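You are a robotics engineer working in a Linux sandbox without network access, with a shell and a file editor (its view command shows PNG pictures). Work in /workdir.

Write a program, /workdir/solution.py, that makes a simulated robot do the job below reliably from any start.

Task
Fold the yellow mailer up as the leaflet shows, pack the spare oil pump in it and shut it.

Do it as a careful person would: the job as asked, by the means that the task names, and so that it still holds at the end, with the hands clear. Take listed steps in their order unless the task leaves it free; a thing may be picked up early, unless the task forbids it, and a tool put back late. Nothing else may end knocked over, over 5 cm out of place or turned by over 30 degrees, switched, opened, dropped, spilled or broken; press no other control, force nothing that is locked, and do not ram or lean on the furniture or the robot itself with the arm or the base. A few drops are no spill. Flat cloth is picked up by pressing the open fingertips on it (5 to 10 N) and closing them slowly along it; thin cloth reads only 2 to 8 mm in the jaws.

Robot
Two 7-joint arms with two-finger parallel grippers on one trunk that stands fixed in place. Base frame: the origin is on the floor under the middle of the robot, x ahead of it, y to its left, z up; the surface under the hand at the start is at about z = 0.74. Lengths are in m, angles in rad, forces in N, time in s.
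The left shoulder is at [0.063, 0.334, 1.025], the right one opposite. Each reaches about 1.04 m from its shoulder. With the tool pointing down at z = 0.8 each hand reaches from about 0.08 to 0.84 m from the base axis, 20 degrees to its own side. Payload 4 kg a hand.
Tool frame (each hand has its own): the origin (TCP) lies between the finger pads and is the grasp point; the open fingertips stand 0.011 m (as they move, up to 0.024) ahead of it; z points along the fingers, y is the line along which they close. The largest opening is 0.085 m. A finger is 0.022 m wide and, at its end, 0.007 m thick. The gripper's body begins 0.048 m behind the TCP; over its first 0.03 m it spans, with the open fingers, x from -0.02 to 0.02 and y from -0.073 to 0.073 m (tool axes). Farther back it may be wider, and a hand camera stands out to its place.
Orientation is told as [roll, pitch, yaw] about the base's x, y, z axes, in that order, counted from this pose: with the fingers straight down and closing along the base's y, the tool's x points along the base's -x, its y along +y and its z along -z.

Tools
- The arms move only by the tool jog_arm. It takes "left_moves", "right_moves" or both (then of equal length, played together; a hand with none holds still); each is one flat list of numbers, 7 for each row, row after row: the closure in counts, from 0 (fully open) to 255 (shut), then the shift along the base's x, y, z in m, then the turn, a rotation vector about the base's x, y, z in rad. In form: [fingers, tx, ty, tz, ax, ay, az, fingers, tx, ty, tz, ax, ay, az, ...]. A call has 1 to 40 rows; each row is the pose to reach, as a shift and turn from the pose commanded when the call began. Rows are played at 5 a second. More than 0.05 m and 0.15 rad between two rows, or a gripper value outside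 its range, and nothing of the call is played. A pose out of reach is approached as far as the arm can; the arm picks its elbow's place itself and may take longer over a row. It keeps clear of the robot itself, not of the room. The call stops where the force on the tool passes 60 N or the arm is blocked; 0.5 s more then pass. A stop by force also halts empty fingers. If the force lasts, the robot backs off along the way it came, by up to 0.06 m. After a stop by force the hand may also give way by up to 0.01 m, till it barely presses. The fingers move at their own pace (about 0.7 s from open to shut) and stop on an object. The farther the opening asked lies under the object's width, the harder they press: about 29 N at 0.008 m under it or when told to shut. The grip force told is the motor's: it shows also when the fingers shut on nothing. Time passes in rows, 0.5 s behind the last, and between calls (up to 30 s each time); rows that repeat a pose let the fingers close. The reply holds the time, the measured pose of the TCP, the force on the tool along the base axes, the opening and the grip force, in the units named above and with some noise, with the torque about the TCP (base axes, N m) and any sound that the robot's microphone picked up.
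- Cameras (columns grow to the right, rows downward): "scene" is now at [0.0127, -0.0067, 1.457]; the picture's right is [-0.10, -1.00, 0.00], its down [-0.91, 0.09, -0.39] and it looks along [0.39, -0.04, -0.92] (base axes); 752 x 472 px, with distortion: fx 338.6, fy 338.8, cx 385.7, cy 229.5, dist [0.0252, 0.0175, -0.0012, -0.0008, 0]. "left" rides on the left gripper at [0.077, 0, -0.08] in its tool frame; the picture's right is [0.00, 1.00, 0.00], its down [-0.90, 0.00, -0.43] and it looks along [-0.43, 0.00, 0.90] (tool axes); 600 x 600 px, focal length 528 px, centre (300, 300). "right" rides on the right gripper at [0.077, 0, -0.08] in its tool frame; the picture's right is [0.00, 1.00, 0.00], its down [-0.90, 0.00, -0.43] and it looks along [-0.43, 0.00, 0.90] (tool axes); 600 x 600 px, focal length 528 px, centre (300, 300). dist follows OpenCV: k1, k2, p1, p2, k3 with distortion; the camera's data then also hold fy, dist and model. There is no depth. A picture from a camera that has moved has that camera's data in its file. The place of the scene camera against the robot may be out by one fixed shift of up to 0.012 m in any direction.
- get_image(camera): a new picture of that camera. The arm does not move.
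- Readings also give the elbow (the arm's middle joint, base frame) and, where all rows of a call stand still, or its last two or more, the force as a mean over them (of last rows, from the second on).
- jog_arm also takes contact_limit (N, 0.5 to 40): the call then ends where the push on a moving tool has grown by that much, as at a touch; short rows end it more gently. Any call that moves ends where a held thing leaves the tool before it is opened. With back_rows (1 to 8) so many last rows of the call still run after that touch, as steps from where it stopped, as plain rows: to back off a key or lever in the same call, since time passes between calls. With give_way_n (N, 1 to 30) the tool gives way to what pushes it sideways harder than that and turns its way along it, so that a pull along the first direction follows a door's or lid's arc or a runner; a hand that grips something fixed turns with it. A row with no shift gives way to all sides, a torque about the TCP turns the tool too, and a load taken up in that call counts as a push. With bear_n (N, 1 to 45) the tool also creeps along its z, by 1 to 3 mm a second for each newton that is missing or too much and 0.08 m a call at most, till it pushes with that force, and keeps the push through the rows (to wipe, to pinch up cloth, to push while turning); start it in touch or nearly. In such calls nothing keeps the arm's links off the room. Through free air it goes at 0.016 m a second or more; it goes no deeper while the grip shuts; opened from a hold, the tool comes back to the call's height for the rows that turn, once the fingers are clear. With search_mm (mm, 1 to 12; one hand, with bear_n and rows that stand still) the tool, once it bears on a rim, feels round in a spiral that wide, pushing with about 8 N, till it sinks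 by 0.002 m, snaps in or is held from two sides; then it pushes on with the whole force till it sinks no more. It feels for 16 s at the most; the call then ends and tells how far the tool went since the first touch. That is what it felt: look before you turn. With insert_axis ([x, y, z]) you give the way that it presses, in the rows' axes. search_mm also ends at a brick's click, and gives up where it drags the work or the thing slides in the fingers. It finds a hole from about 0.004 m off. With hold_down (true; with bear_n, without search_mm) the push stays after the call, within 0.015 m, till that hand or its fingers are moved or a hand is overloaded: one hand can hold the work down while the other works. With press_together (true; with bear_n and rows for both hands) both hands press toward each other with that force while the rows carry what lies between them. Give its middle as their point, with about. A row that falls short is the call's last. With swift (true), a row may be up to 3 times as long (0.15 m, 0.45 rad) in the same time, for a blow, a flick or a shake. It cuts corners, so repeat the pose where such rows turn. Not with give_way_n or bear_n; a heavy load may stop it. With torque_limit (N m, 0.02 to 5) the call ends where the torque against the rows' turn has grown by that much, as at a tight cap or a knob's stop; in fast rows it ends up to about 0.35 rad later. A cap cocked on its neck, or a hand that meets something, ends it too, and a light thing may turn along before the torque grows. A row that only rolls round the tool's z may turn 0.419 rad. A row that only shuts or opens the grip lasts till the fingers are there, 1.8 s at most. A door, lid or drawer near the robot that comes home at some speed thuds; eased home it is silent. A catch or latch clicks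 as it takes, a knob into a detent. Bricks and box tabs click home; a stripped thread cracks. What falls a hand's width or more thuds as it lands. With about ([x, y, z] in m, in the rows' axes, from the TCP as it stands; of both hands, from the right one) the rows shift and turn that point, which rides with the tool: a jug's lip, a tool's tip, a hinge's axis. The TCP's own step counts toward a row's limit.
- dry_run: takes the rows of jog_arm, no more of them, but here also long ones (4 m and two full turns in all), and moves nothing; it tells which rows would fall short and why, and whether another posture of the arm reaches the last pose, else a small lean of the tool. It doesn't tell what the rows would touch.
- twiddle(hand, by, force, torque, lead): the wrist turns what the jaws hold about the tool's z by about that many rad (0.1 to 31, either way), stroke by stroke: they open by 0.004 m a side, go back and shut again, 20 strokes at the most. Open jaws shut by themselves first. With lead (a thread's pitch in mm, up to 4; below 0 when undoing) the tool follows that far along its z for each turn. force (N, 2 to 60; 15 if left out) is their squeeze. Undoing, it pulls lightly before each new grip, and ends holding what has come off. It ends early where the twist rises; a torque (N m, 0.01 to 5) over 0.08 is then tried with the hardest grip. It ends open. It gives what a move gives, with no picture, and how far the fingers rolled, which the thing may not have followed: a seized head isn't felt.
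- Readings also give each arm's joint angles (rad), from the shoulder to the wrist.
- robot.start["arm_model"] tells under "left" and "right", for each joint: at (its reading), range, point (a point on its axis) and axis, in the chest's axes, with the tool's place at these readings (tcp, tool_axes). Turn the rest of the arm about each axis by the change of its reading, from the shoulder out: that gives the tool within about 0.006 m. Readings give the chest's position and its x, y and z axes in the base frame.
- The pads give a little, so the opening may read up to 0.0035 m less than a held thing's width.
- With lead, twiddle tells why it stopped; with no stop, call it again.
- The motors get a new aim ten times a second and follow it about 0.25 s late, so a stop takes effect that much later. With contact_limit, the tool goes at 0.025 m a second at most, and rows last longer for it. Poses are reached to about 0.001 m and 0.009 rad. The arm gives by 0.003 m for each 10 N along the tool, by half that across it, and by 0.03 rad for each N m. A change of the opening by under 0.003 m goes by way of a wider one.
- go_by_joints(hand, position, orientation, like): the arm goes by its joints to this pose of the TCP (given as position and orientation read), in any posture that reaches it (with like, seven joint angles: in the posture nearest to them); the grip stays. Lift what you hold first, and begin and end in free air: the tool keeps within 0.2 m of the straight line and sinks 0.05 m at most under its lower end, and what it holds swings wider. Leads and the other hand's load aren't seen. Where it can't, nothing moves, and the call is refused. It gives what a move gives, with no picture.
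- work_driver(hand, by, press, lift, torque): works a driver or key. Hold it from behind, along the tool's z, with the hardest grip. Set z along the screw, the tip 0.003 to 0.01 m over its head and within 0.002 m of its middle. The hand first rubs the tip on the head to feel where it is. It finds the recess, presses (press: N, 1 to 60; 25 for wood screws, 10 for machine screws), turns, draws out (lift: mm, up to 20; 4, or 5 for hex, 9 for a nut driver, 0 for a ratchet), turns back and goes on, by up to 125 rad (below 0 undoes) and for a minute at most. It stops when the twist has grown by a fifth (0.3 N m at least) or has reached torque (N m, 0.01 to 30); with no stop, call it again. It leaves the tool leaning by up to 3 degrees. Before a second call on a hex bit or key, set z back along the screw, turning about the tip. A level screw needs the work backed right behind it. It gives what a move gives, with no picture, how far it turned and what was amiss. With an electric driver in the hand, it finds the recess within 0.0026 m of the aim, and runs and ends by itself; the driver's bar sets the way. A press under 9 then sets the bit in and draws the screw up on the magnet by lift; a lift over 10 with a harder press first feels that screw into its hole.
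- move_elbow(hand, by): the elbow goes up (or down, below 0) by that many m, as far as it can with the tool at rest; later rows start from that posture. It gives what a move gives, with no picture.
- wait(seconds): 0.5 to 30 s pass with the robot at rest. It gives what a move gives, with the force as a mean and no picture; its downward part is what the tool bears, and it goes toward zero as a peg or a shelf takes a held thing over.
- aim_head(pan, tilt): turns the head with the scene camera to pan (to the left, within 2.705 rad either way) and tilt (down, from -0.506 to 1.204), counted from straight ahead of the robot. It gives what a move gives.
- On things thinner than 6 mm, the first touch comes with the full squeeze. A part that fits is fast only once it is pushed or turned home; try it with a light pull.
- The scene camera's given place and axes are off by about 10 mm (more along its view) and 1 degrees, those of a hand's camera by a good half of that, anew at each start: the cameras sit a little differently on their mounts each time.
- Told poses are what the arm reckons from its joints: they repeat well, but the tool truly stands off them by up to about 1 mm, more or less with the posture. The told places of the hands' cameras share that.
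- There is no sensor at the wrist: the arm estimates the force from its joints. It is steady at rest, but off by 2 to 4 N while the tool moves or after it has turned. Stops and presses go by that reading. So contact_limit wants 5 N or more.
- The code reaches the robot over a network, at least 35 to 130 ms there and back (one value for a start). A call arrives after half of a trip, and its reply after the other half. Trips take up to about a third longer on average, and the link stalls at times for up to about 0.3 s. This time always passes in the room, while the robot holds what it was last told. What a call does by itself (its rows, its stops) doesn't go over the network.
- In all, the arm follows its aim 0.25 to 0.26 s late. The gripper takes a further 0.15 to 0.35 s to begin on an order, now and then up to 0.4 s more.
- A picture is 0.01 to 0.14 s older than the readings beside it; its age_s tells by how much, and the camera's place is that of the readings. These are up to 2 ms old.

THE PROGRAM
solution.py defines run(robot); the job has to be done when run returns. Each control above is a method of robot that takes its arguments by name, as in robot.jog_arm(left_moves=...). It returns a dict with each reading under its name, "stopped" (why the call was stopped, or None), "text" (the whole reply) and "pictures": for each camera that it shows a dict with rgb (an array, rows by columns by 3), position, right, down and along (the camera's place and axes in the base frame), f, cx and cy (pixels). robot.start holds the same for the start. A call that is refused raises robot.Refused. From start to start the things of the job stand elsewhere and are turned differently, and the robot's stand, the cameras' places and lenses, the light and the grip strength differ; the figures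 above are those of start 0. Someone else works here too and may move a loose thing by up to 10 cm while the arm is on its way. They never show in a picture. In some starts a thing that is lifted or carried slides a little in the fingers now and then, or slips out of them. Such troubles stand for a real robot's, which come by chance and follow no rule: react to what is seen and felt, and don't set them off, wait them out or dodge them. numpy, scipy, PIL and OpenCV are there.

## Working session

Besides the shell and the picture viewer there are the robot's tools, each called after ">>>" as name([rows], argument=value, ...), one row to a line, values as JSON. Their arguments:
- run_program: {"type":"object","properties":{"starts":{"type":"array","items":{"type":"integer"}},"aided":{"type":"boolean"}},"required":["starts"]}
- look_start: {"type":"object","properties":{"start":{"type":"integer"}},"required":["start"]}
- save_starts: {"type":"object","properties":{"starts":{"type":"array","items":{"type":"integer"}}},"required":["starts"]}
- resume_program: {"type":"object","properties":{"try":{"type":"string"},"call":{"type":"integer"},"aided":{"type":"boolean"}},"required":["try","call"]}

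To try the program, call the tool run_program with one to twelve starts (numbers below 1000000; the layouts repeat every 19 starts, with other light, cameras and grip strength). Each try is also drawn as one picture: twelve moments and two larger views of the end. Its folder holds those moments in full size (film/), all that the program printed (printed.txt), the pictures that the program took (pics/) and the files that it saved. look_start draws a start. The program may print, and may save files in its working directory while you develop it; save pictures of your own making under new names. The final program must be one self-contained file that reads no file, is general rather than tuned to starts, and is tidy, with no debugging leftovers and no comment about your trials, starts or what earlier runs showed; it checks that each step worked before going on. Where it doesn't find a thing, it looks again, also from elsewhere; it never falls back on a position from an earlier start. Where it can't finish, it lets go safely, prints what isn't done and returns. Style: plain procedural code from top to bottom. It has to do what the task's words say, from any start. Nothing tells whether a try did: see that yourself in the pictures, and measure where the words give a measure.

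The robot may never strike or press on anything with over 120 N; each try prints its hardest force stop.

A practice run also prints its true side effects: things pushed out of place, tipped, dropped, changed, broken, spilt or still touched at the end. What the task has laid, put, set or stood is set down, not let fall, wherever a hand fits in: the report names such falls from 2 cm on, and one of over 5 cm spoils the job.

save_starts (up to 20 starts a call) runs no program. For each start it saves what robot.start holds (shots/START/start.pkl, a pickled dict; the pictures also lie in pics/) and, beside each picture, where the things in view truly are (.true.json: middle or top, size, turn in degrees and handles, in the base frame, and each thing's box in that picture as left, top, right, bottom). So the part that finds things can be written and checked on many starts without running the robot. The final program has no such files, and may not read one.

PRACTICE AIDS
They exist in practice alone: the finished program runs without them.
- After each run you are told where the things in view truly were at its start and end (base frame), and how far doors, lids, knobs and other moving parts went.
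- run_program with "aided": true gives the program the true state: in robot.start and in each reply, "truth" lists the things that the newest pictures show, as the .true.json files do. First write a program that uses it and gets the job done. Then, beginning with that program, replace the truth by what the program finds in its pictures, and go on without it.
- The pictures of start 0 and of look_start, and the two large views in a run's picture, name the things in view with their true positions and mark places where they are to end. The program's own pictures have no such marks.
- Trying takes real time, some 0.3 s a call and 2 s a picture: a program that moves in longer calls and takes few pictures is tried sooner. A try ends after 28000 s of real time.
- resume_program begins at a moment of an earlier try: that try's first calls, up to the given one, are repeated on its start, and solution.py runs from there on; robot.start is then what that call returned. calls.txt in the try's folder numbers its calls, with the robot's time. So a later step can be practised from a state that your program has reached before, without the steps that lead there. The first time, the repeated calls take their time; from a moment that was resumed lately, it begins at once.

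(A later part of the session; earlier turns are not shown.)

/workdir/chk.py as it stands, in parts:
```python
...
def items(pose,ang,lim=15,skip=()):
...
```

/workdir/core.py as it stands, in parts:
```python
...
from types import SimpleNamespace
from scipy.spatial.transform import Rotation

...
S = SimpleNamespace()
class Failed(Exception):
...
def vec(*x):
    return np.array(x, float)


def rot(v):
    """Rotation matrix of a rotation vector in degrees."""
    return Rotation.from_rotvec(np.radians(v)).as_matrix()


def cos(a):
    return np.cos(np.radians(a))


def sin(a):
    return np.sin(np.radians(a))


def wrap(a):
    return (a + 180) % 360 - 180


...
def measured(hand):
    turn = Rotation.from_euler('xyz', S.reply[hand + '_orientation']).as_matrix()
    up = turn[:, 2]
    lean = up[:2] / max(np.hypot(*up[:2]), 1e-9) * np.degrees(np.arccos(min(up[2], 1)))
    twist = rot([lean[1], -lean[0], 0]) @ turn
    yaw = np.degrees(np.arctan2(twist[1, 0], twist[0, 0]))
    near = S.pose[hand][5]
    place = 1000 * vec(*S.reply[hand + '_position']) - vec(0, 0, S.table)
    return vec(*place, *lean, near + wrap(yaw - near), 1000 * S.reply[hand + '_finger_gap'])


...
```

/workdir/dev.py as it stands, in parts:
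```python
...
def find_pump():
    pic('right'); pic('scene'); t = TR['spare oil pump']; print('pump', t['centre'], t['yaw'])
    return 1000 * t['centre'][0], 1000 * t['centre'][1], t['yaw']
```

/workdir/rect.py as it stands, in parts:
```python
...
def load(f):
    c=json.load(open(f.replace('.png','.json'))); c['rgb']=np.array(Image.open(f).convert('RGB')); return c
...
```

```bash
cd /workdir; cat > vision.py <<'E'


# ---------------------------------------------------------------- the mailer's shape
# Its frame has u from the middle of the base towards the lid, and v across. Each panel has its
# parent, a point and the direction of its crease, and its outline as it lies in the flat blank.

def both_halves(half):
    return half + [(u, -v) for u, v in half[::-1]]


EAR = [(59, 85), (59, 135), (62, 138.3), (93, 138.3), (107, 112), (109, 85)]
WING = [(114.5, 77), (116, 85), (120, 93), (127, 101.5), (138, 110), (150, 117.5), (162, 123.5), (199, 123.5), (215, 77)]
PANELS = {
    'base': (None, (0, 0), (1, 0), both_halves([(-56.5, 88.5), (56.5, 88.5)])),
    'front': ('base', (-56.5, 0), (0, 1), both_halves([(-56.5, 85.5), (-111.3, 85.5)])),
    'back': ('base', (56.5, 0), (0, -1), both_halves([(56.5, 85.5), (111.5, 85.5)])),
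    'lid': ('back', (111.5, 0), (0, -1), both_halves([(111.5, 77), (221, 77)])),
    'tuck': ('lid', (220.5, 0), (0, -1), both_halves([(220.5, 72.5), (250.5, 72.5), (258.2, 71), (264.6, 66.6), (269, 60.2), (270.5, 52.5)])),
}
for SIDE, SIGN in (('right', 1), ('left', -1)):
    for NAME, PARENT, CREASE, OUTLINE in (
            ('front ear', 'front', 85, [(-u, v) for u, v in EAR]),
            ('back ear', 'back', 85, EAR),
            ('wing', 'lid', 77, WING),
            ('outer', 'base', 88.5, [(-58, 88.5), (58, 88.5), (58, 143.7), (-58, 143.7)]),
            ('top', f'{SIDE} outer', 143.7, [(-55, 143.7), (55, 143.7), (55, 150), (-55, 150)]),
            ('inner', f'{SIDE} top', 150, [(-55, 150), (55, 150), (51, 204), (-51, 204)])):
        PANELS[f'{SIDE} {NAME}'] = PARENT, (0, SIGN * CREASE), (SIGN, 0), [(u, SIGN * v) for u, v in OUTLINE]


def edge_samples():
    """Rows of panel number, point and direction along all edges of both faces of every panel."""
    rows = []
    for k, panel in enumerate(PANELS.values()):
        corners = vec(*panel[3])
        for a, b in zip(corners, np.roll(corners, -1, 0)):
            length = np.linalg.norm(b - a)
            for p in np.linspace(a, b, int(length / 3) + 2):
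                rows += [(k, *p, face, *(b - a) / length, 0) for face in (-1.5, 1.5)]
    return vec(*rows)


SAMPLES = edge_samples()
OWNER = SAMPLES[:, 0].astype(int)
CAMERAS = ('scene', 'left', 'right')
ANGLES, MOUNTS = slice(4, 4 + len(PANELS)), slice(4 + len(PANELS), None)


def numbers():
    """The mailer's place, height and fold angles and the cameras' mounting errors, in one row."""
    return vec(*S.frame, 0, *S.angles.values(), *S.mounts)


def shape(state):
    """The edge samples and their directions in the base frame."""
    placed = {None: (rot([0, 0, state[2]]), vec(state[0], state[1], 1.5 + state[3]))}
    turns = rot(state[ANGLES, None] * vec(*[(*panel[2], 0) for panel in PANELS.values()]))
    for (name, (parent, crease, _, _)), turn in zip(PANELS.items(), turns):
        before, origin = placed[parent]
        placed[name] = before @ turn, origin + before @ (np.eye(3) - turn) @ vec(*crease, 0)
    turns, origins = (vec(*[placed[name][k] for name in PANELS])[OWNER] for k in (0, 1))
    return origins + np.einsum('nij,nj->ni', turns, SAMPLES[:, 1:4]), np.einsum('nij,nj->ni', turns, SAMPLES[:, 4:])


# ---------------------------------------------------------------- pictures

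MAP_CORNER, MAP_SIZE, MAP_STEP = vec(950, 750), (700, 420), 2.0


def read_picture(camera, picture):
    """A pinhole view with its colours sorted; the scene picture becomes a map of the table."""
    view = SimpleNamespace(camera=camera, position=1000 * vec(*picture['position']), f=picture['f'],
                           axes=vec(picture['right'], picture['down'], picture['along']),
                           centre=vec(picture['cx'], picture['cy']) - 0.5)
    rgb = np.asarray(picture['rgb'], np.float32)
    if camera == 'scene':
        lens = vec([view.f, 0, view.centre[0]], [0, picture.get('fy', view.f), view.centre[1]], [0, 0, 1])
        view.f = (view.position[2] - S.table) / MAP_STEP
        view.centre = (MAP_CORNER - view.position[:2])[::-1] / MAP_STEP
        above = vec([view.f, 0, view.centre[0]], [0, view.f, view.centre[1]], [0, 0, 1])
        told, view.axes = view.axes, vec([0, -1, 0], [-1, 0, 0], [0, 0, -1])
        grid = cv2.initUndistortRectifyMap(lens, vec(*picture.get('dist', [0] * 5)), view.axes @ told.T, above, MAP_SIZE, cv2.CV_32FC1)
        rgb = cv2.remap(rgb, *grid, cv2.INTER_CUBIC).clip(0)
    red, green, blue = cv2.split(cv2.GaussianBlur(rgb, (0, 0), 0.8))
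    bluish = (blue > 1.15 * red + 5) & (blue > 50)
    if bluish.mean() > 0.02:
        blue = blue * 1.5 / np.median(blue[bluish] / (red[bluish] + 1))
    warmth = (red - blue) / (red + blue + 10)
    view.table = (warmth < -0.09) & (blue > 35)
    view.red = (warmth > 0.25) & (green < 0.5 * red)
    view.card = (warmth > 0.36) & (green > 0.6 * red)
    view.grey = (abs(warmth) < 0.25) & ~view.table & (red > 70)
    view.edge, view.normal = card_outline(view, blue - 0.35 * red, (warmth > 0.17) & (green > 0.55 * red))
    return view


def card_outline(view, tone, warm):
    """Where card borders on the table, to a fraction of a pixel, and the directions towards the table."""
    gx, gy = cv2.Sobel(tone, cv2.CV_32F, 1, 0), cv2.Sobel(tone, cv2.CV_32F, 0, 1)
    slope = np.hypot(gx, gy)
    rows, columns = np.nonzero(cv2.Canny(gx.astype(np.int16), gy.astype(np.int16), 25, 50, L2gradient=True))
    points = np.c_[columns, rows].astype(float)
    normal = np.c_[gx[rows, columns], gy[rows, columns]] / slope[rows, columns, None]
    before, here, after = (sample(slope, points + k * normal) for k in (-1, 0, 1))
    points += normal * np.clip((after - before) / np.maximum(4 * here - 2 * (before + after), 1), -1, 1)[:, None]
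    card_near = np.max([sample(view.card, points - k * normal) for k in ((3, 5) if view.camera == 'scene' else (3, 6, 10, 14))], 0)
    keep = (sample(view.table, points + 3 * normal) > 0.5) & (sample(warm, points - 2.5 * normal) > 0.5) & (card_near > 0.5)
    return points[keep], normal[keep]


def sample(image, pixels):
    return map_coordinates(image.astype(np.float32), pixels.T[::-1], order=1)


def mount(view, state):
    error = state[MOUNTS].reshape(3, 6)[CAMERAS.index(view.camera)]
    return view.position - vec(0, 0, S.table) + error[:3] @ view.axes, rot(error[3:]) @ view.axes


def project(view, points, state):
    """The pixels of points in the base frame, and the millimetres that a pixel spans there."""
    position, turn = mount(view, state)
    local = (points - position) @ turn.T
    scale = np.maximum(local[:, 2], 1) / view.f
    return view.centre + local[:, :2] / scale[:, None], scale


def on_level(view, pixels, z):
    position, turn = mount(view, numbers())
    rays = np.c_[pixels - view.centre, np.full(len(pixels), view.f)] @ turn
    return (position + rays * (z - position[2]) / rays[:, 2:])[:, :2]


def silhouette(view, state, zoom=1):
    pixels, scale = project(view, shape(state)[0], state)
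    mask = np.zeros(np.multiply(view.card.shape, zoom), np.uint8)
    for k in range(len(PANELS)):
        corners = pixels[(OWNER == k) & (scale > 0.04)]
        if len(corners) > 2:
            cv2.fillConvexPoly(mask, cv2.convexHull(np.int32(8 * (zoom * (corners + 0.5) - 0.5))), 1, shift=3)
    return mask


def match(view, state, reach):
    """Pairs the outline seen with the model's: sample numbers, pixels seen, normals and distances in mm."""
    points, along = shape(state)
    pixels, scale = project(view, points, state)
    normal = (project(view, points + along, state)[0] - pixels)[:, ::-1] * [1, -1]
    normal /= np.linalg.norm(normal, axis=1, keepdims=True) + 1e-9
    mask = silhouette(view, state, 3)
    ahead, behind = (sample(mask, 3 * (pixels + 0.5 + k * normal) - 0.5) > 0.5 for k in (0.7, -0.7))
    index = np.nonzero((ahead != behind) & (scale > 0.04))[0]
    if not len(index) or not len(view.edge):
        return index[:0], view.edge[:0], view.edge[:0], scale[:0]
    normal[ahead] *= -1
    pull = 4 * reach / np.median(scale[index])
    _, nearest = cKDTree(np.c_[pixels[index], pull * normal[index]]).query(np.c_[view.edge, pull * view.normal])
    index = index[nearest]
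    offset = (view.edge - pixels[index]) * scale[index, None]
    across = (offset * normal[index]).sum(1)
    aside = np.sqrt(np.maximum((offset ** 2).sum(1) - across ** 2, 0))
    facing = (view.normal * normal[index]).sum(1) > 0.8
    return index, view.edge, normal[index], np.hypot(across, np.maximum(aside - 2, 0)) + reach * 3 * ~facing


def fit(views, spread, reaches=(12, 8, 5, 3, 2, 1.5, 1.5)):
    """Adjusts the state until the model's outline lies on the one seen; `spread` is how unsure each number is."""
    prior = numbers()
    state, free = prior.copy(), np.nonzero(spread)[0]
    for reach in reaches:
        pairs, weights = [], []
        for view in views:
            coarse = 1.5 if view.camera == 'scene' else 1
            index, seen, normal, distance = match(view, state, reach * coarse)
            near = distance < reach * coarse
            scale = project(view, shape(state)[0][index[near]], state)[1]
            pairs.append((view, index[near], seen[near], normal[near] * scale[:, None]))
            weights.append((1 - (distance[near] / reach / coarse) ** 2) * np.sqrt(scale / 20) / np.hypot(0.3, 0.3 * scale))

        def misfit(trial):
            points = shape(trial)[0]
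            gaps = [((seen - project(view, points[index], trial)[0]) * normal).sum(1) for view, index, seen, normal in pairs]
            return np.r_[np.concatenate(gaps) * np.concatenate(weights), (trial - prior)[free] / spread[free]]
        now = misfit(state)
        slopes = vec(*[(misfit(state + 0.01 * np.eye(len(state))[k]) - now) / 0.01 for k in free]).T
        state[free] -= np.linalg.lstsq(slopes, now, rcond=None)[0]
    S.frame, S.table, S.mounts = vec(*state[:2], state[2] % 360), S.table + state[3], state[MOUNTS]
    S.angles = dict(zip(PANELS, state[ANGLES]))
    S.doubt = np.sqrt(np.diag(np.linalg.inv(slopes.T @ slopes)))[:3]
    return fit_quality(views)


def fit_quality(views):
    """The share of the outline seen around the mailer that the model explains."""
    state, explained, seen = numbers(), 0, 1
    for view in views:
        index, _, _, distance = match(view, state, 3)
        scale = project(view, shape(state)[0][index], state)[1]
        explained += scale[distance < 2 + scale].sum()
        seen += scale[distance < 70].sum()
    return explained / seen


def search(view):
    """Tries the mailer's silhouette at all places and headings on the map of the table."""
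    evidence = cv2.resize(view.card.astype(np.float32) - view.table, None, fx=0.5, fy=0.5, interpolation=cv2.INTER_AREA)
    evidence = cv2.copyMakeBorder(evidence, 80, 80, 80, 80, cv2.BORDER_CONSTANT)
    state, best = numbers(), -np.inf
    middle = on_level(view, vec(MAP_SIZE) / 2, 0)[0]
    for heading in range(0, 360, 4):
        state[:3] = *middle, heading
        mask = silhouette(view, state)[MAP_SIZE[1] // 2 - 160:, MAP_SIZE[0] // 2 - 160:][:320, :320]
        pattern = (1.5 * mask - 0.5 * cv2.dilate(mask, np.ones((19, 19)))).astype(np.float32)
        _, score, _, pixel = cv2.minMaxLoc(cv2.matchTemplate(evidence, pattern[::2, ::2], cv2.TM_CCORR))
        if score > best:
            best, S.frame = score, vec(*on_level(view, 2 * vec(pixel), 0)[0], heading)


def spread(place=6, folds=3, mounts=()):
    errors = [[12, 12, 12, 1, 1, 1] if camera in mounts else [0] * 6 for camera in CAMERAS]
    angles = [folds if abs(angle) > 1 else 0 for angle in S.angles.values()]
    return vec(place, place, place / 2, 2 if len(mounts) > 1 else 0, *angles, *np.ravel(errors))
E
sed -i 's/^from scipy.spatial.transform import Rotation/from scipy.ndimage import map_coordinates\nfrom scipy.spatial import cKDTree\nfrom scipy.spatial.transform import Rotation/' core.py
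cat > vt.py <<'E'
import glob,json,time,sys
exec(open('core.py').read()); exec(open('vision.py').read())
from rect import load
from PIL import Image
def reset(frame=(450,130,0),**ang):
    S.table=740.; S.frame=vec(*frame); S.mounts=np.zeros(18); S.angles={n:0. for n in PANELS}; S.angles.update(ang)
def rp(f):
    cam=f.split('_')[-1][:-4]; c=load(f); v=read_picture(cam,c); v.rgb=c['rgb']; return v
def draw(v,z=1):
    if v.camera=='scene': im=np.dstack([v.card*160+v.red*250+v.grey*90,v.card*140+v.grey*90+v.table*40,v.table*120+v.grey*90]).astype(np.uint8)
    else: im=(v.rgb*0.8).astype(np.uint8)
    im=cv2.resize(im,None,fx=z,fy=z,interpolation=cv2.INTER_NEAREST)
    st=numbers(); m=silhouette(v,st,z); im[(m>0)&(cv2.erode(m,np.ones((3,3)))==0)]=(255,255,255)
    idx,seen,n,d=match(v,st,3)
    for p,e in zip(seen,d):
        x,y=np.round(z*(p+.5)-.5).astype(int)
        if 0<=y<im.shape[0] and 0<=x<im.shape[1]: im[y,x]=(0,255,0) if e<(2 if v.camera=='scene' else 1) else (255,0,0)
    return im
def show(ims,cols=3,out='v/a.png'):
    h=max(i.shape[0] for i in ims); w=max(i.shape[1] for i in ims); M=np.zeros((h*((len(ims)+cols-1)//cols),w*min(cols,len(ims)),3),np.uint8)
    for j,i in enumerate(ims): M[j//cols*h:j//cols*h+i.shape[0],j%cols*w:j%cols*w+i.shape[1]]=i
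    Image.fromarray(M).save(out)
def truth(k):
    T={}
    for f in glob.glob(f'shots/{k}/pics/*.true.json'):
        for t in json.load(open(f))['things']: T[t['name']]=t
    return T
E
cat > t1.py <<'E'
exec(open('vt.py').read())
ims=[]
for k in range(19):
    reset(); t=time.time(); v=rp(glob.glob(f'shots/{k}/pics/*scene.png')[0]); search(v); a=S.frame.copy()
    q=fit([v],spread(10,mounts=('scene',))); m=truth(k)['yellow mailer']
    print(k,np.round(a),np.round(S.frame-vec(1000*m['centre'][0],1000*m['centre'][1],(m['yaw']+90)%360),1),'q %.2f'%q,np.round(S.mounts[:6],1),'%.1fs'%(time.time()-t))
    if k in (1,4,12,16): ims.append(draw(v))
show(ims,2)
E
python3 t1.py
```

```text
0 [470. 202.   0.] [ 5.  19.5  0.3] q 0.96 [-2.2 -8.7 -5.2  0.8 -0.2 -0. ] 1.8s
1 [426. 222. 280.] [  6.1 -13.8  -0.8] q 0.92 [ 4.6  8.8 -6.1 -0.7  0.6 -0. ] 1.5s
2 [422. 154. 348.] [-5.9 -4.9 -0.5] q 0.93 [ -2.7   5.8 -11.9  -0.3  -0.4   0.2] 1.6s
3 [550.  90.  96.] [ -6.8 -15.4  -0.9] q 0.96 [ 6.6 16.1 -8.7 -0.8  0.9 -0.3] 1.4s
4 [594. 150.  64.] [-8.  -5.5 -0.6] q 0.96 [  5.   11.5 -19.   -0.2   0.4  -0.2] 1.4s
5 [430. 106.  12.] [ -9.4 -11.5   0.1] q 0.90 [ 2.1 -2.  -5.   0.2  0.5 -0.1] 1.4s
6 [486. 222. 264.] [ 0.7 -3.4  1.1] q 0.95 [ 3.7  8.3 -9.2 -0.6  0.2  0. ] 1.3s
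7 [446. 126. 276.] [-11.2  -8.    0.2] q 0.94 [  1.5  17.  -17.9  -0.8  -0.    0.3] 1.3s
8 [506. 202. 100.] [ 7.6 -2.1  0.6] q 0.95 [  4.1  -0.6 -19.1   0.5   0.3  -0.2] 1.4s
9 [378. 158.  36.] [-22.2   7.8   1.4] q 0.98 [ -6.   11.2 -10.4  -1.   -0.9   0.4] 1.2s
10 [454. 218. 332.] [10.9 11.9  1.2] q 0.93 [ -1.5   4.2 -29.3   0.3  -0.6   0.2] 1.3s
11 [474. 166.  28.] [ -0.8 -17.   -0.4] q 0.97 [ 2.8  0.4 -0.9 -0.2  0.4 -0.1] 1.3s
12 [506. -78.  24.] [-1.6  3.4  0.5] q 0.94 [ -3.8   6.3 -12.5  -0.2  -0.3   0.1] 1.4s
13 [494. 158.  60.] [ 26.3 -20.5  -0.4] q 0.91 [  9.4   4.7 -16.9   0.1   1.1  -0.4] 1.7s
14 [418. 338.  28.] [-29.9 -15.8   0.5] q 0.96 [13.3 11.7 -8.9 -0.7  1.2 -0.1] 1.4s
15 [514. 162. 304.] [ 7.3 17.8  0.9] q 0.97 [ -4.6  -6.8 -28.6   1.4  -0.8   0.2] 1.3s
16 [514. 350. 212.] [ 6.7 26.1  0.5] q 0.95 [-10.   -9.1  -1.4   0.7  -1.    0.2] 1.3s
17 [526. 202. 328.] [11.8 -7.9 -0.5] q 0.96 [ 1.5  1.2 -8.7  0.   0.5 -0.1] 1.4s
18 [394.  38.  40.] [ -7.3 -20.7   0.4] q 0.93 [  6.1   1.  -12.9   0.1   0.7  -0.2] 1.3s
```

View /workdir/v/a.png

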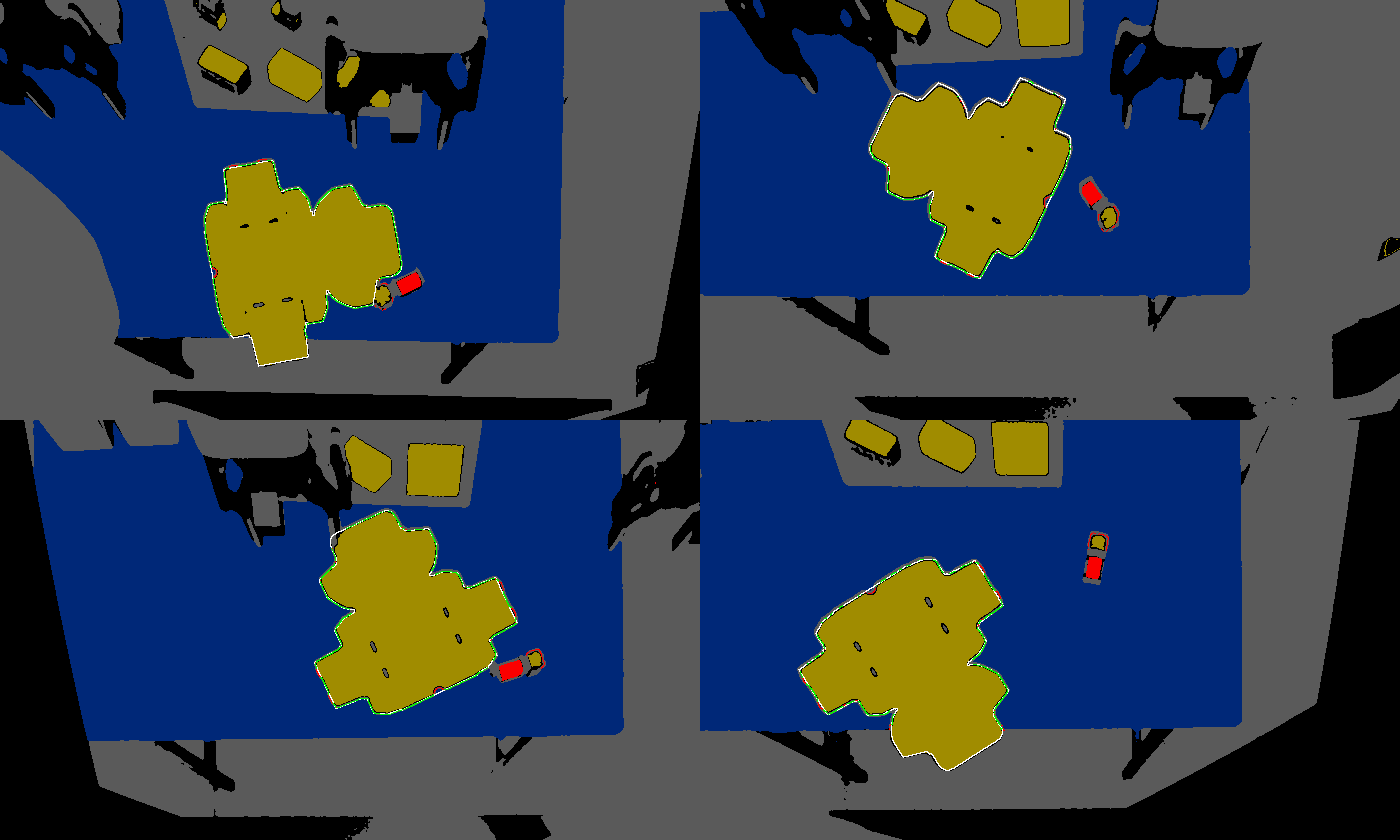

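```bash
cd /workdir; cat > t1.py <<'E'
exec(open('vt.py').read())
reset((459,181,358))
fs=sorted(glob.glob('runs/003_start0/pics/*left.png'))[1:]
V=[rp(f) for f in fs]
for v in V: print(np.round(v.position),np.round(v.axes[2],2),np.round(v.axes[0],2),len(v.edge))
sc=rp('runs/003_start0/pics/000_scene.png')
t=time.time(); q=fit(V+[sc],spread(20,mounts=('left','scene')),(30,20,12,8,5,3,2,1.5,1.5,1.5)); print(q,S.frame,S.table,np.round(S.mounts,2),S.doubt,time.time()-t)
show([draw(v) for v in V[:6]])
# residuals by place on the flat blank
import collections
st=numbers(); P=shape(st)[0]
for name,views in (('hand',V),('scene',[sc])):
    acc=collections.defaultdict(list)
    for v in views:
        idx,seen,n,d=match(v,st,3); px,scale=project(v,P[idx],st); r=((seen-px)*n).sum(1)*scale
        for i,e,dd in zip(idx,r,d):
            if dd<4: acc[(list(PANELS)[OWNER[i]],tuple(np.round(SAMPLES[i,4:6],1).tolist()))].append(e)
    print(name,' | '.join('%s%s %.1f'%(k[0],k[1],np.median(a)) for k,a in sorted(acc.items()) if len(a)>(60 if name=='hand' else 12)).replace(', ',','))
E
python3 t1.py
```

```text
[ 509.  140. 1007.] [ 0.93  0.   -0.37] [-0.  1.  0.] 273
[ 569.  261. 1007.] [ 0.93  0.   -0.37] [-0.  1.  0.] 0
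[ 569.  140. 1006.] [ 0.93  0.   -0.37] [-0.  1.  0.] 0
[ 569.   19. 1007.] [ 0.93  0.   -0.37] [-0.  1.  0.] 0
[549.  21. 906.] [ 0.93  0.   -0.37] [-0.  1.  0.] 233
[549. 140. 907.] [ 0.93  0.   -0.37] [0. 1. 0.] 583
[550. 260. 907.] [ 0.93  0.   -0.37] [-0.  1.  0.] 378
[ 464.  184. 1199.] [ 0.05 -0.   -1.  ] [ 0.  1. -0.] 2016
[424. 184. 998.] [ 0.04 -0.   -1.  ] [ 0.  1. -0.] 1627
[424. 304. 948.] [ 0.05 -0.   -1.  ] [-0.  1. -0.] 1386
[584. 184. 998.] [ 0.04 -0.   -1.  ] [ 0.  1. -0.] 1760
0.8825434349457166 [458.05400898 185.84371596 357.65936772] 739.7157919213947 [ 7.42 -0.67 -5.21  0.78 -0.21 -0.67  4.82  2.1  -9.93 -0.03 -0.18  0.24
  0.    0.    0.    0.    0.    0.  ] [0.43488507 7.80150258 0.02533475] 3.504342555999756
hand front(0.0,-1.0) 0.1 | left back ear(0.1,1.0) 1.5 | left back ear(0.5,0.9) 0.6 | left back ear(1.0,0.0) -0.5 | left front ear(-1.0,0.0) -0.7 | left front ear(-0.5,0.9) 0.5 | left front ear(-0.1,1.0) 0.5 | left inner(-1.0,0.0) -0.2 | left inner(-0.1,1.0) -0.6 | left wing(0.3,0.9) 0.1 | left wing(0.6,-0.8) -0.4 | left wing(0.8,-0.6) -0.4 | left wing(0.8,-0.5) -0.1 | left wing(1.0,0.0) -0.2 | right back ear(0.1,-1.0) 1.4 | right back ear(0.5,-0.9) 1.2 | right back ear(1.0,0.0) -0.5 | right front ear(-1.0,0.0) -0.4 | right front ear(-0.5,-0.9) 0.5 | right front ear(-0.1,-1.0) 0.6 | right inner(-1.0,0.0) -0.0 | right inner(-0.1,-1.0) -0.9 | right inner(-0.1,1.0) -0.0 | right wing(0.3,-0.9) 0.3 | right wing(0.6,0.8) -0.3 | right wing(0.8,0.6) -0.3 | right wing(1.0,0.0) -0.5 | tuck(-1.0,0.0) 0.0 | tuck(-0.8,-0.6) -0.7 | tuck(-0.6,-0.8) -0.7 | tuck(-0.2,-1.0) -0.3 | tuck(0.0,-1.0) 0.1 | tuck(0.2,-1.0) -0.2 | tuck(0.6,-0.8) -0.6 | tuck(0.8,-0.6) -0.7 | tuck(1.0,-0.2) -0.2 | tuck(1.0,0.0) 0.0
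scene front(0.0,-1.0) 0.1 | left back ear(0.5,0.9) 0.8 | left back ear(1.0,0.0) -0.5 | left front ear(-1.0,0.0) -0.3 | left front ear(-0.5,0.9) 0.8 | left front ear(-0.1,1.0) 0.5 | left inner(-1.0,0.0) 0.9 | left inner(-0.1,-1.0) -0.2 | left inner(-0.1,1.0) -0.7 | left wing(0.3,0.9) -0.1 | left wing(0.8,-0.6) -0.0 | left wing(1.0,0.0) 0.0 | right back ear(0.5,-0.9) 1.2 | right back ear(1.0,0.0) -0.6 | right front ear(-1.0,0.0) -0.9 | right front ear(-0.5,-0.9) 0.7 | right inner(-1.0,0.0) 0.9 | right inner(-0.1,-1.0) -0.4 | right inner(-0.1,1.0) -0.4 | right wing(0.3,-0.9) 0.4 | right wing(1.0,0.0) -0.3 | tuck(-1.0,0.0) 0.4 | tuck(0.0,-1.0) -0.0 | tuck(1.0,0.0) 0.4
```

View /workdir/v/a.png

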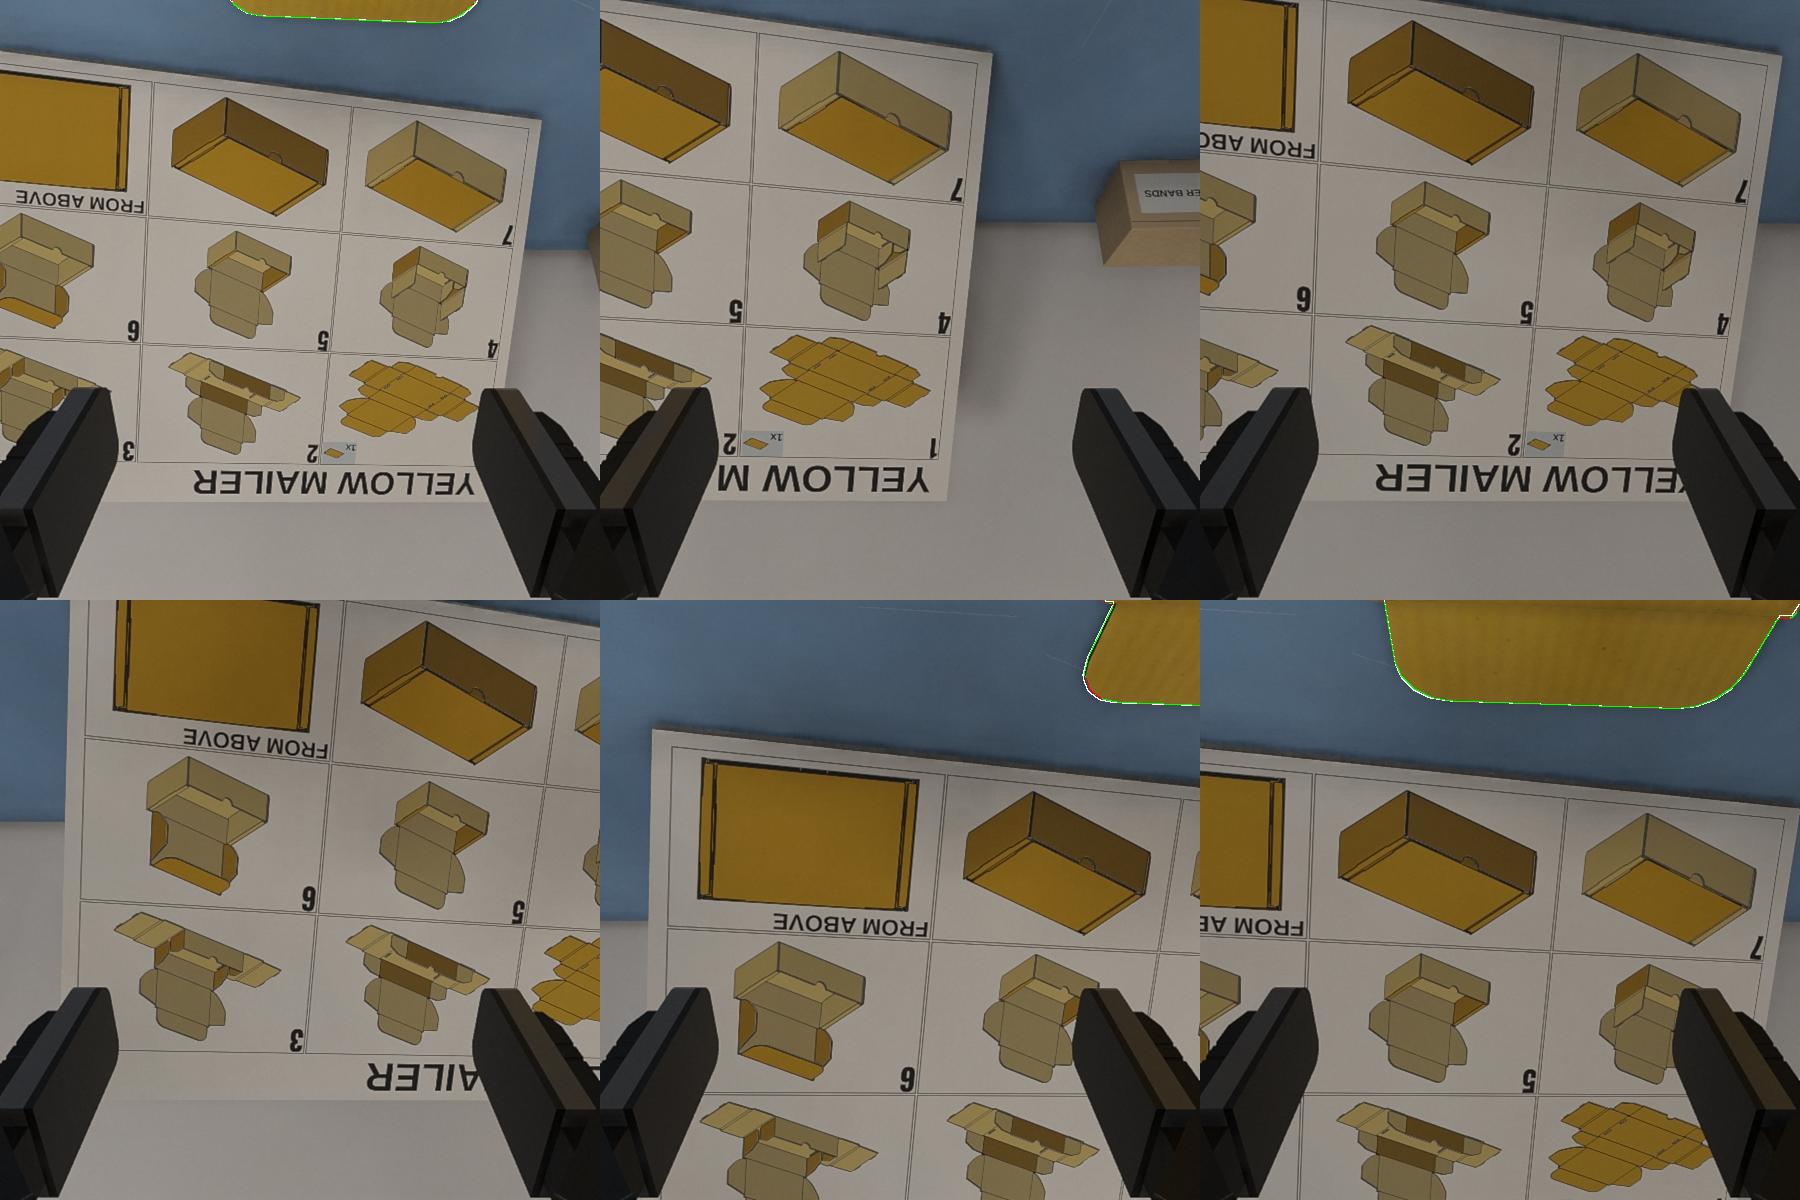

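```bash
cd /workdir; cat > t1.py <<'E'
exec(open('vt.py').read())
for k in range(19):
    T=truth(k); c=vec(*T['yellow mailer']['centre'])
    print(k,T['yellow mailer']['size'],T['yellow mailer']['foot_top_z'],T['spare oil pump']['size'],[round(1000*np.linalg.norm(vec(*t['pivot'])-c)) for n,t in T.items() if 'inner' in n or 'tuck' in n],end=' ; ' if k%2==0 else '\n')
reset((459,181,358))
fs=sorted(glob.glob('runs/003_start0/pics/*left.png'))[8:]
V=[rp(f) for f in fs]
q=fit(V,spread(20,mounts=('left',)),(30,20,12,8,5,3,2,1.5,1.5,1.5))
Z=5; im=np.full((150*Z,390*Z//1,3),255,np.uint8)
def px(u,v): return (int((u+115)*Z),int((212-abs(v))*Z))
for n,p in PANELS.items():
    if not n.startswith('left'): cv2.polylines(im,[np.array([px(*c) for c in p[3]])],True,(170,170,170))
for v in V:
    p=(on_level(v,v.edge,3)-S.frame[:2])@rot([0,0,S.frame[2]])[:2,:2]
    for a in p: cv2.circle(im,px(*a),1,(255,0,0) if a[1]>0 else (0,0,255),-1)
for u in range(-110,271,10): cv2.putText(im,str(u),(px(u,0)[0]-10,745),0,.35,(0,0,0)); cv2.line(im,px(u,66),px(u,68),(0,0,0))
for v in range(70,211,10): cv2.putText(im,str(v),px(0,v),0,.35,(0,0,0)); cv2.line(im,px(-3,v),px(-1,v),(0,0,0))
Image.fromarray(im).save('v/a.png')
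E
python3 t1.py
```

```text
0 [0.176, 0.113, 0.003] [0.74, 0.743] [0.11, 0.034, 0.034] [150, 150] ; 1 [0.176, 0.113, 0.003] [0.74, 0.743] [0.11, 0.034, 0.034] [150, 221]
2 [0.176, 0.113, 0.003] [0.74, 0.743] [0.11, 0.034, 0.034] [149, 150] ; 3 [0.176, 0.113, 0.003] [0.74, 0.743] [0.11, 0.034, 0.034] [220, 151]
4 [0.176, 0.113, 0.003] [0.74, 0.743] [0.11, 0.034, 0.034] [150, 221] ; 5 [0.176, 0.113, 0.003] [0.74, 0.743] [0.11, 0.034, 0.034] [150, 150, 221]
6 [0.176, 0.113, 0.003] [0.74, 0.743] [0.11, 0.034, 0.034] [222, 150] ; 7 [0.176, 0.113, 0.003] [0.74, 0.743] [0.11, 0.034, 0.034] [149, 221]
8 [0.176, 0.113, 0.003] [0.74, 0.743] [0.11, 0.034, 0.034] [150] ; 9 [0.176, 0.113, 0.003] [0.74, 0.743] [0.11, 0.034, 0.034] [150, 222, 150]
10 [0.176, 0.113, 0.003] [0.74, 0.743] [0.11, 0.034, 0.034] [150] ; 11 [0.176, 0.113, 0.003] [0.74, 0.743] [0.11, 0.034, 0.034] [150, 150, 221]
12 [0.176, 0.113, 0.003] [0.74, 0.743] [0.11, 0.034, 0.034] [150, 150] ; 13 [0.176, 0.113, 0.003] [0.74, 0.743] [0.11, 0.034, 0.034] [221, 150]
14 [0.176, 0.113, 0.003] [0.74, 0.743] [0.11, 0.034, 0.034] [150, 221] ; 15 [0.176, 0.113, 0.003] [0.74, 0.743] [0.11, 0.034, 0.034] [221]
16 [0.176, 0.113, 0.003] [0.74, 0.743] [0.11, 0.034, 0.034] [150] ; 17 [0.176, 0.113, 0.003] [0.74, 0.743] [0.11, 0.034, 0.034] [151, 151]
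18 [0.176, 0.113, 0.003] [0.74, 0.743] [0.11, 0.034, 0.034] [150, 221, 151] ; 
```

View /workdir/v/a.png

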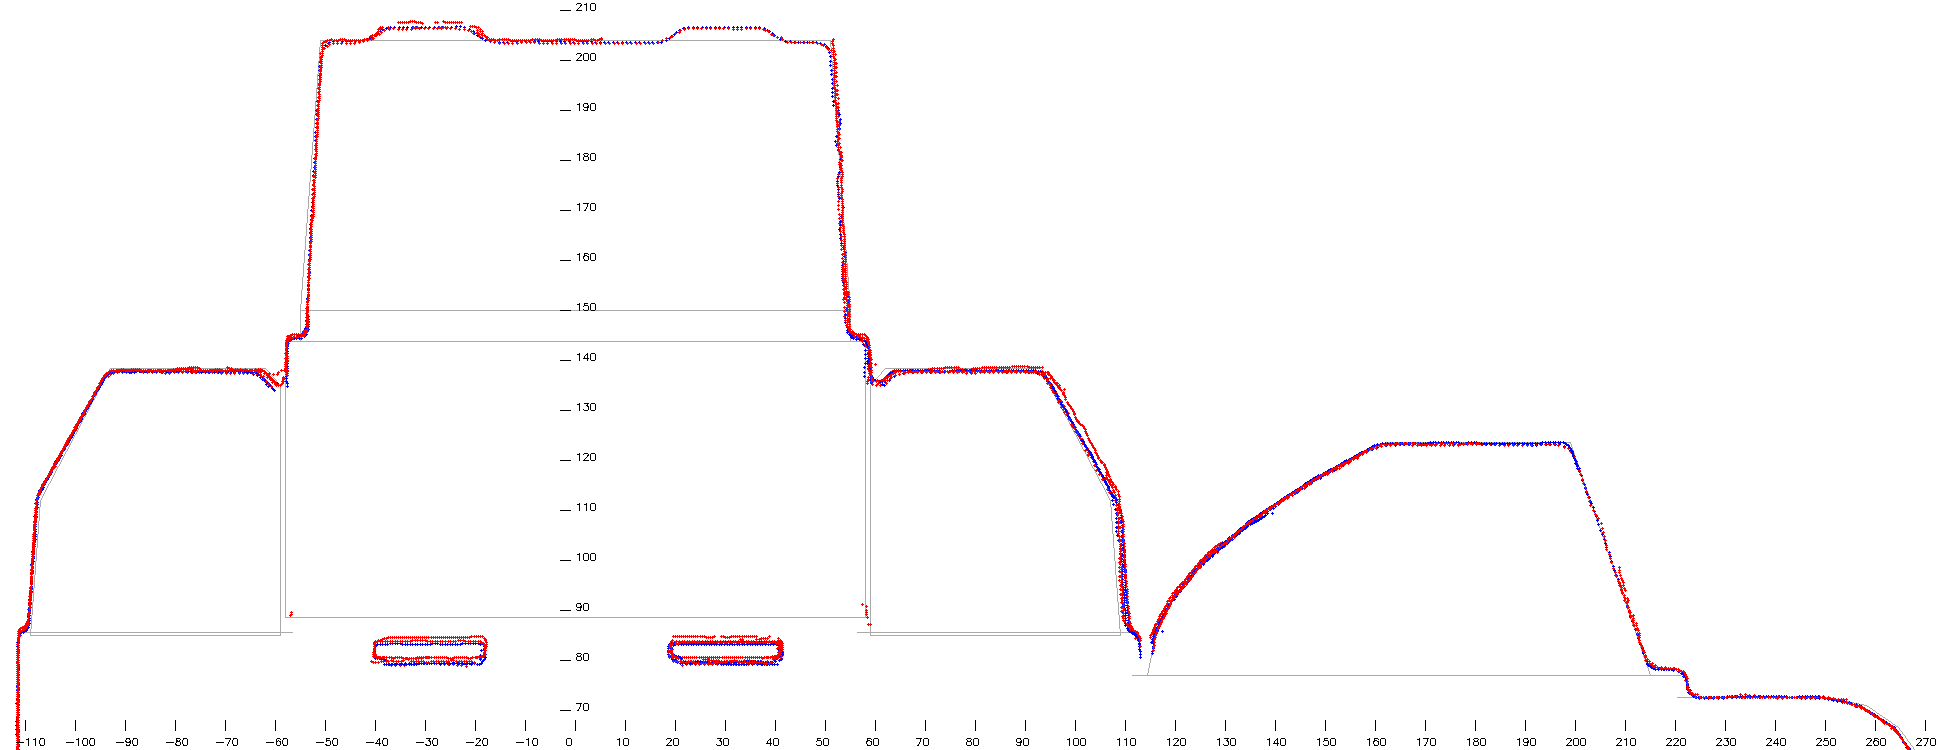

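```bash
cd /workdir; python3 - <<'E'
s=open('vision.py').read()
s=s.replace("EAR = [(59, 85), (59, 135), (62, 138.3), (93, 138.3), (107, 112), (109, 85)]","EAR = [(59, 85), (59, 134), (63, 137.8), (94, 137.8), (108, 112), (109.5, 85)]\nTAB = [(18, 203.5), (21.5, 206.5), (38.5, 206.5), (42, 203.5)]")
s=s.replace("[(111.5, 77), (221, 77)]","[(111.5, 78.2), (222, 78.2)]").replace("(258.2, 71), (264.6, 66.6), (269, 60.2)","(258, 70.5), (264, 66), (268.7, 60)")
s=s.replace("(58, 143.7), (-58, 143.7)","(58, 144.8), (-58, 144.8)").replace("[(-55, 143.7), (55, 143.7), (55, 150), (-55, 150)]","[(-54, 143.7), (54, 143.7), (54, 150), (-54, 150)]")
s=s.replace("[(-55, 150), (55, 150), (51, 204), (-51, 204)])):","""[(-54, 150), (54, 150), (51, 203.5), (-51, 203.5)]),
            ('front tab', f'{SIDE} inner', 203.5, [(-u, v) for u, v in TAB]),
            ('back tab', f'{SIDE} inner', 203.5, TAB)):""")
s+='''

def look(*cameras):
    return [read_picture(camera, S.robot.get_image(camera=camera)['pictures'][camera]) for camera in cameras]


def locate(*hands):
    """Brings the mailer's frame up to date from the scene camera and the cameras of these hands."""
    views = look('scene', *hands)
    before = S.frame, S.angles
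    if fit(views, spread()) < 0.6 or np.hypot(*(S.frame - before[0])[:2]) > 12:
        S.angles = before[1]
        search(views[0])
        if fit(views, spread()) < 0.6:
            S.frame, S.angles = before
            raise Failed('the mailer is not to be seen clearly')
    return views


def measure_folds(view, choices):
    """Sets these creases, in turn, to those of their possible angles that agree best with the picture."""
    evidence = view.card.astype(int) - view.table
    for name, angles in 2 * list(choices.items()):
        def agreement(angle):
            state = numbers()
            state[ANGLES][list(PANELS).index(name)] = angle
            return (silhouette(view, state) * evidence).sum() - 0.5 * abs(angle - S.angles[name])
        S.angles = {**S.angles, name: max([S.angles[name], *angles], key=agreement)}


def see_pump(view):
    """The middle of the pump and the heading of its brass end, found by its red motor; None if it is not in view."""
    count, labels = cv2.connectedComponents(cv2.dilate(view.red.astype(np.uint8), np.ones((7, 7))))
    for label in 1 + np.argsort(-np.bincount(labels[view.red], minlength=count)[1:])[:5]:
        points = on_level(view, np.argwhere((labels == label) & view.red)[:, ::-1], 24)
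        middle, size, heading = cv2.minAreaRect(points.astype(np.float32))
        if 34 < max(size) < 70 and 20 < min(size) < 45 and 150 < middle[0] < 850 and abs(middle[1]) < 550:
            heading += 90 * (size[1] > size[0])
            neck = vec(*[(a, b, 0) for a in range(30, 42) for b in range(-10, 11, 2)])

            def silver(way):
                return sample(view.grey, project(view, vec(*middle, 28) + neck @ rot([0, 0, -way]), numbers())[0]).sum()
            heading = max(heading, heading + 180, key=silver)
            return vec(middle[0] + 27 * cos(heading), middle[1] + 27 * sin(heading), heading)
    return None
'''
open('vision.py','w').write(s)
E
cat > t1.py <<'E'
exec(open('vt.py').read())
for k in range(19):
    T=truth(k); p=T['spare oil pump']; o=[]
    for cam in ('scene','right'):
        reset(); v=rp(glob.glob(f'shots/{k}/pics/*{cam}.png')[0]); r=see_pump(v)
        if r is None: o.append(None); continue
        d=rot([0,0,-p['yaw']])[:2,:2]@(r[:2]-1000*vec(*p['centre'][:2]))
        o.append((np.round(d).tolist(),round(wrap(r[2]-p['yaw']))))
    print(k,o)
E
python3 t1.py
```

```text
0 [([-8.0, -21.0], -179), ([-12.0, -2.0], -180)]
1 [([6.0, -12.0], 179), ([-3.0, 2.0], 179)]
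2 [([-15.0, -12.0], 179), ([-0.0, 1.0], -179)]
3 [([7.0, -15.0], 179), ([-6.0, -3.0], -180)]
4 [([-18.0, 9.0], -178), ([0.0, -2.0], -180)]
5 [([11.0, -8.0], -179), ([-2.0, -3.0], -180)]
6 [([-12.0, 2.0], -177), ([-8.0, -6.0], -180)]
7 [([6.0, -15.0], -179), ([-11.0, 2.0], 180)]
8 [([-2.0, 2.0], -180), ([-2.0, 13.0], 179)]
9 [([-28.0, 16.0], -180), None]
10 [([-4.0, 21.0], 180), None]
11 [([-27.0, 2.0], 180), ([-11.0, 3.0], -180)]
12 [([48.0, 5.0], 0), ([-6.0, -4.0], 179)]
13 [([12.0, 20.0], 180), ([-5.0, -2.0], 180)]
14 [([-13.0, 35.0], -179), ([-16.0, 6.0], 179)]
15 [([17.0, -2.0], -178), None]
16 [([25.0, -28.0], 1), None]
17 [([-9.0, 9.0], 180), ([-16.0, 0.0], -179)]
18 [([-14.0, 19.0], -179), None]
```

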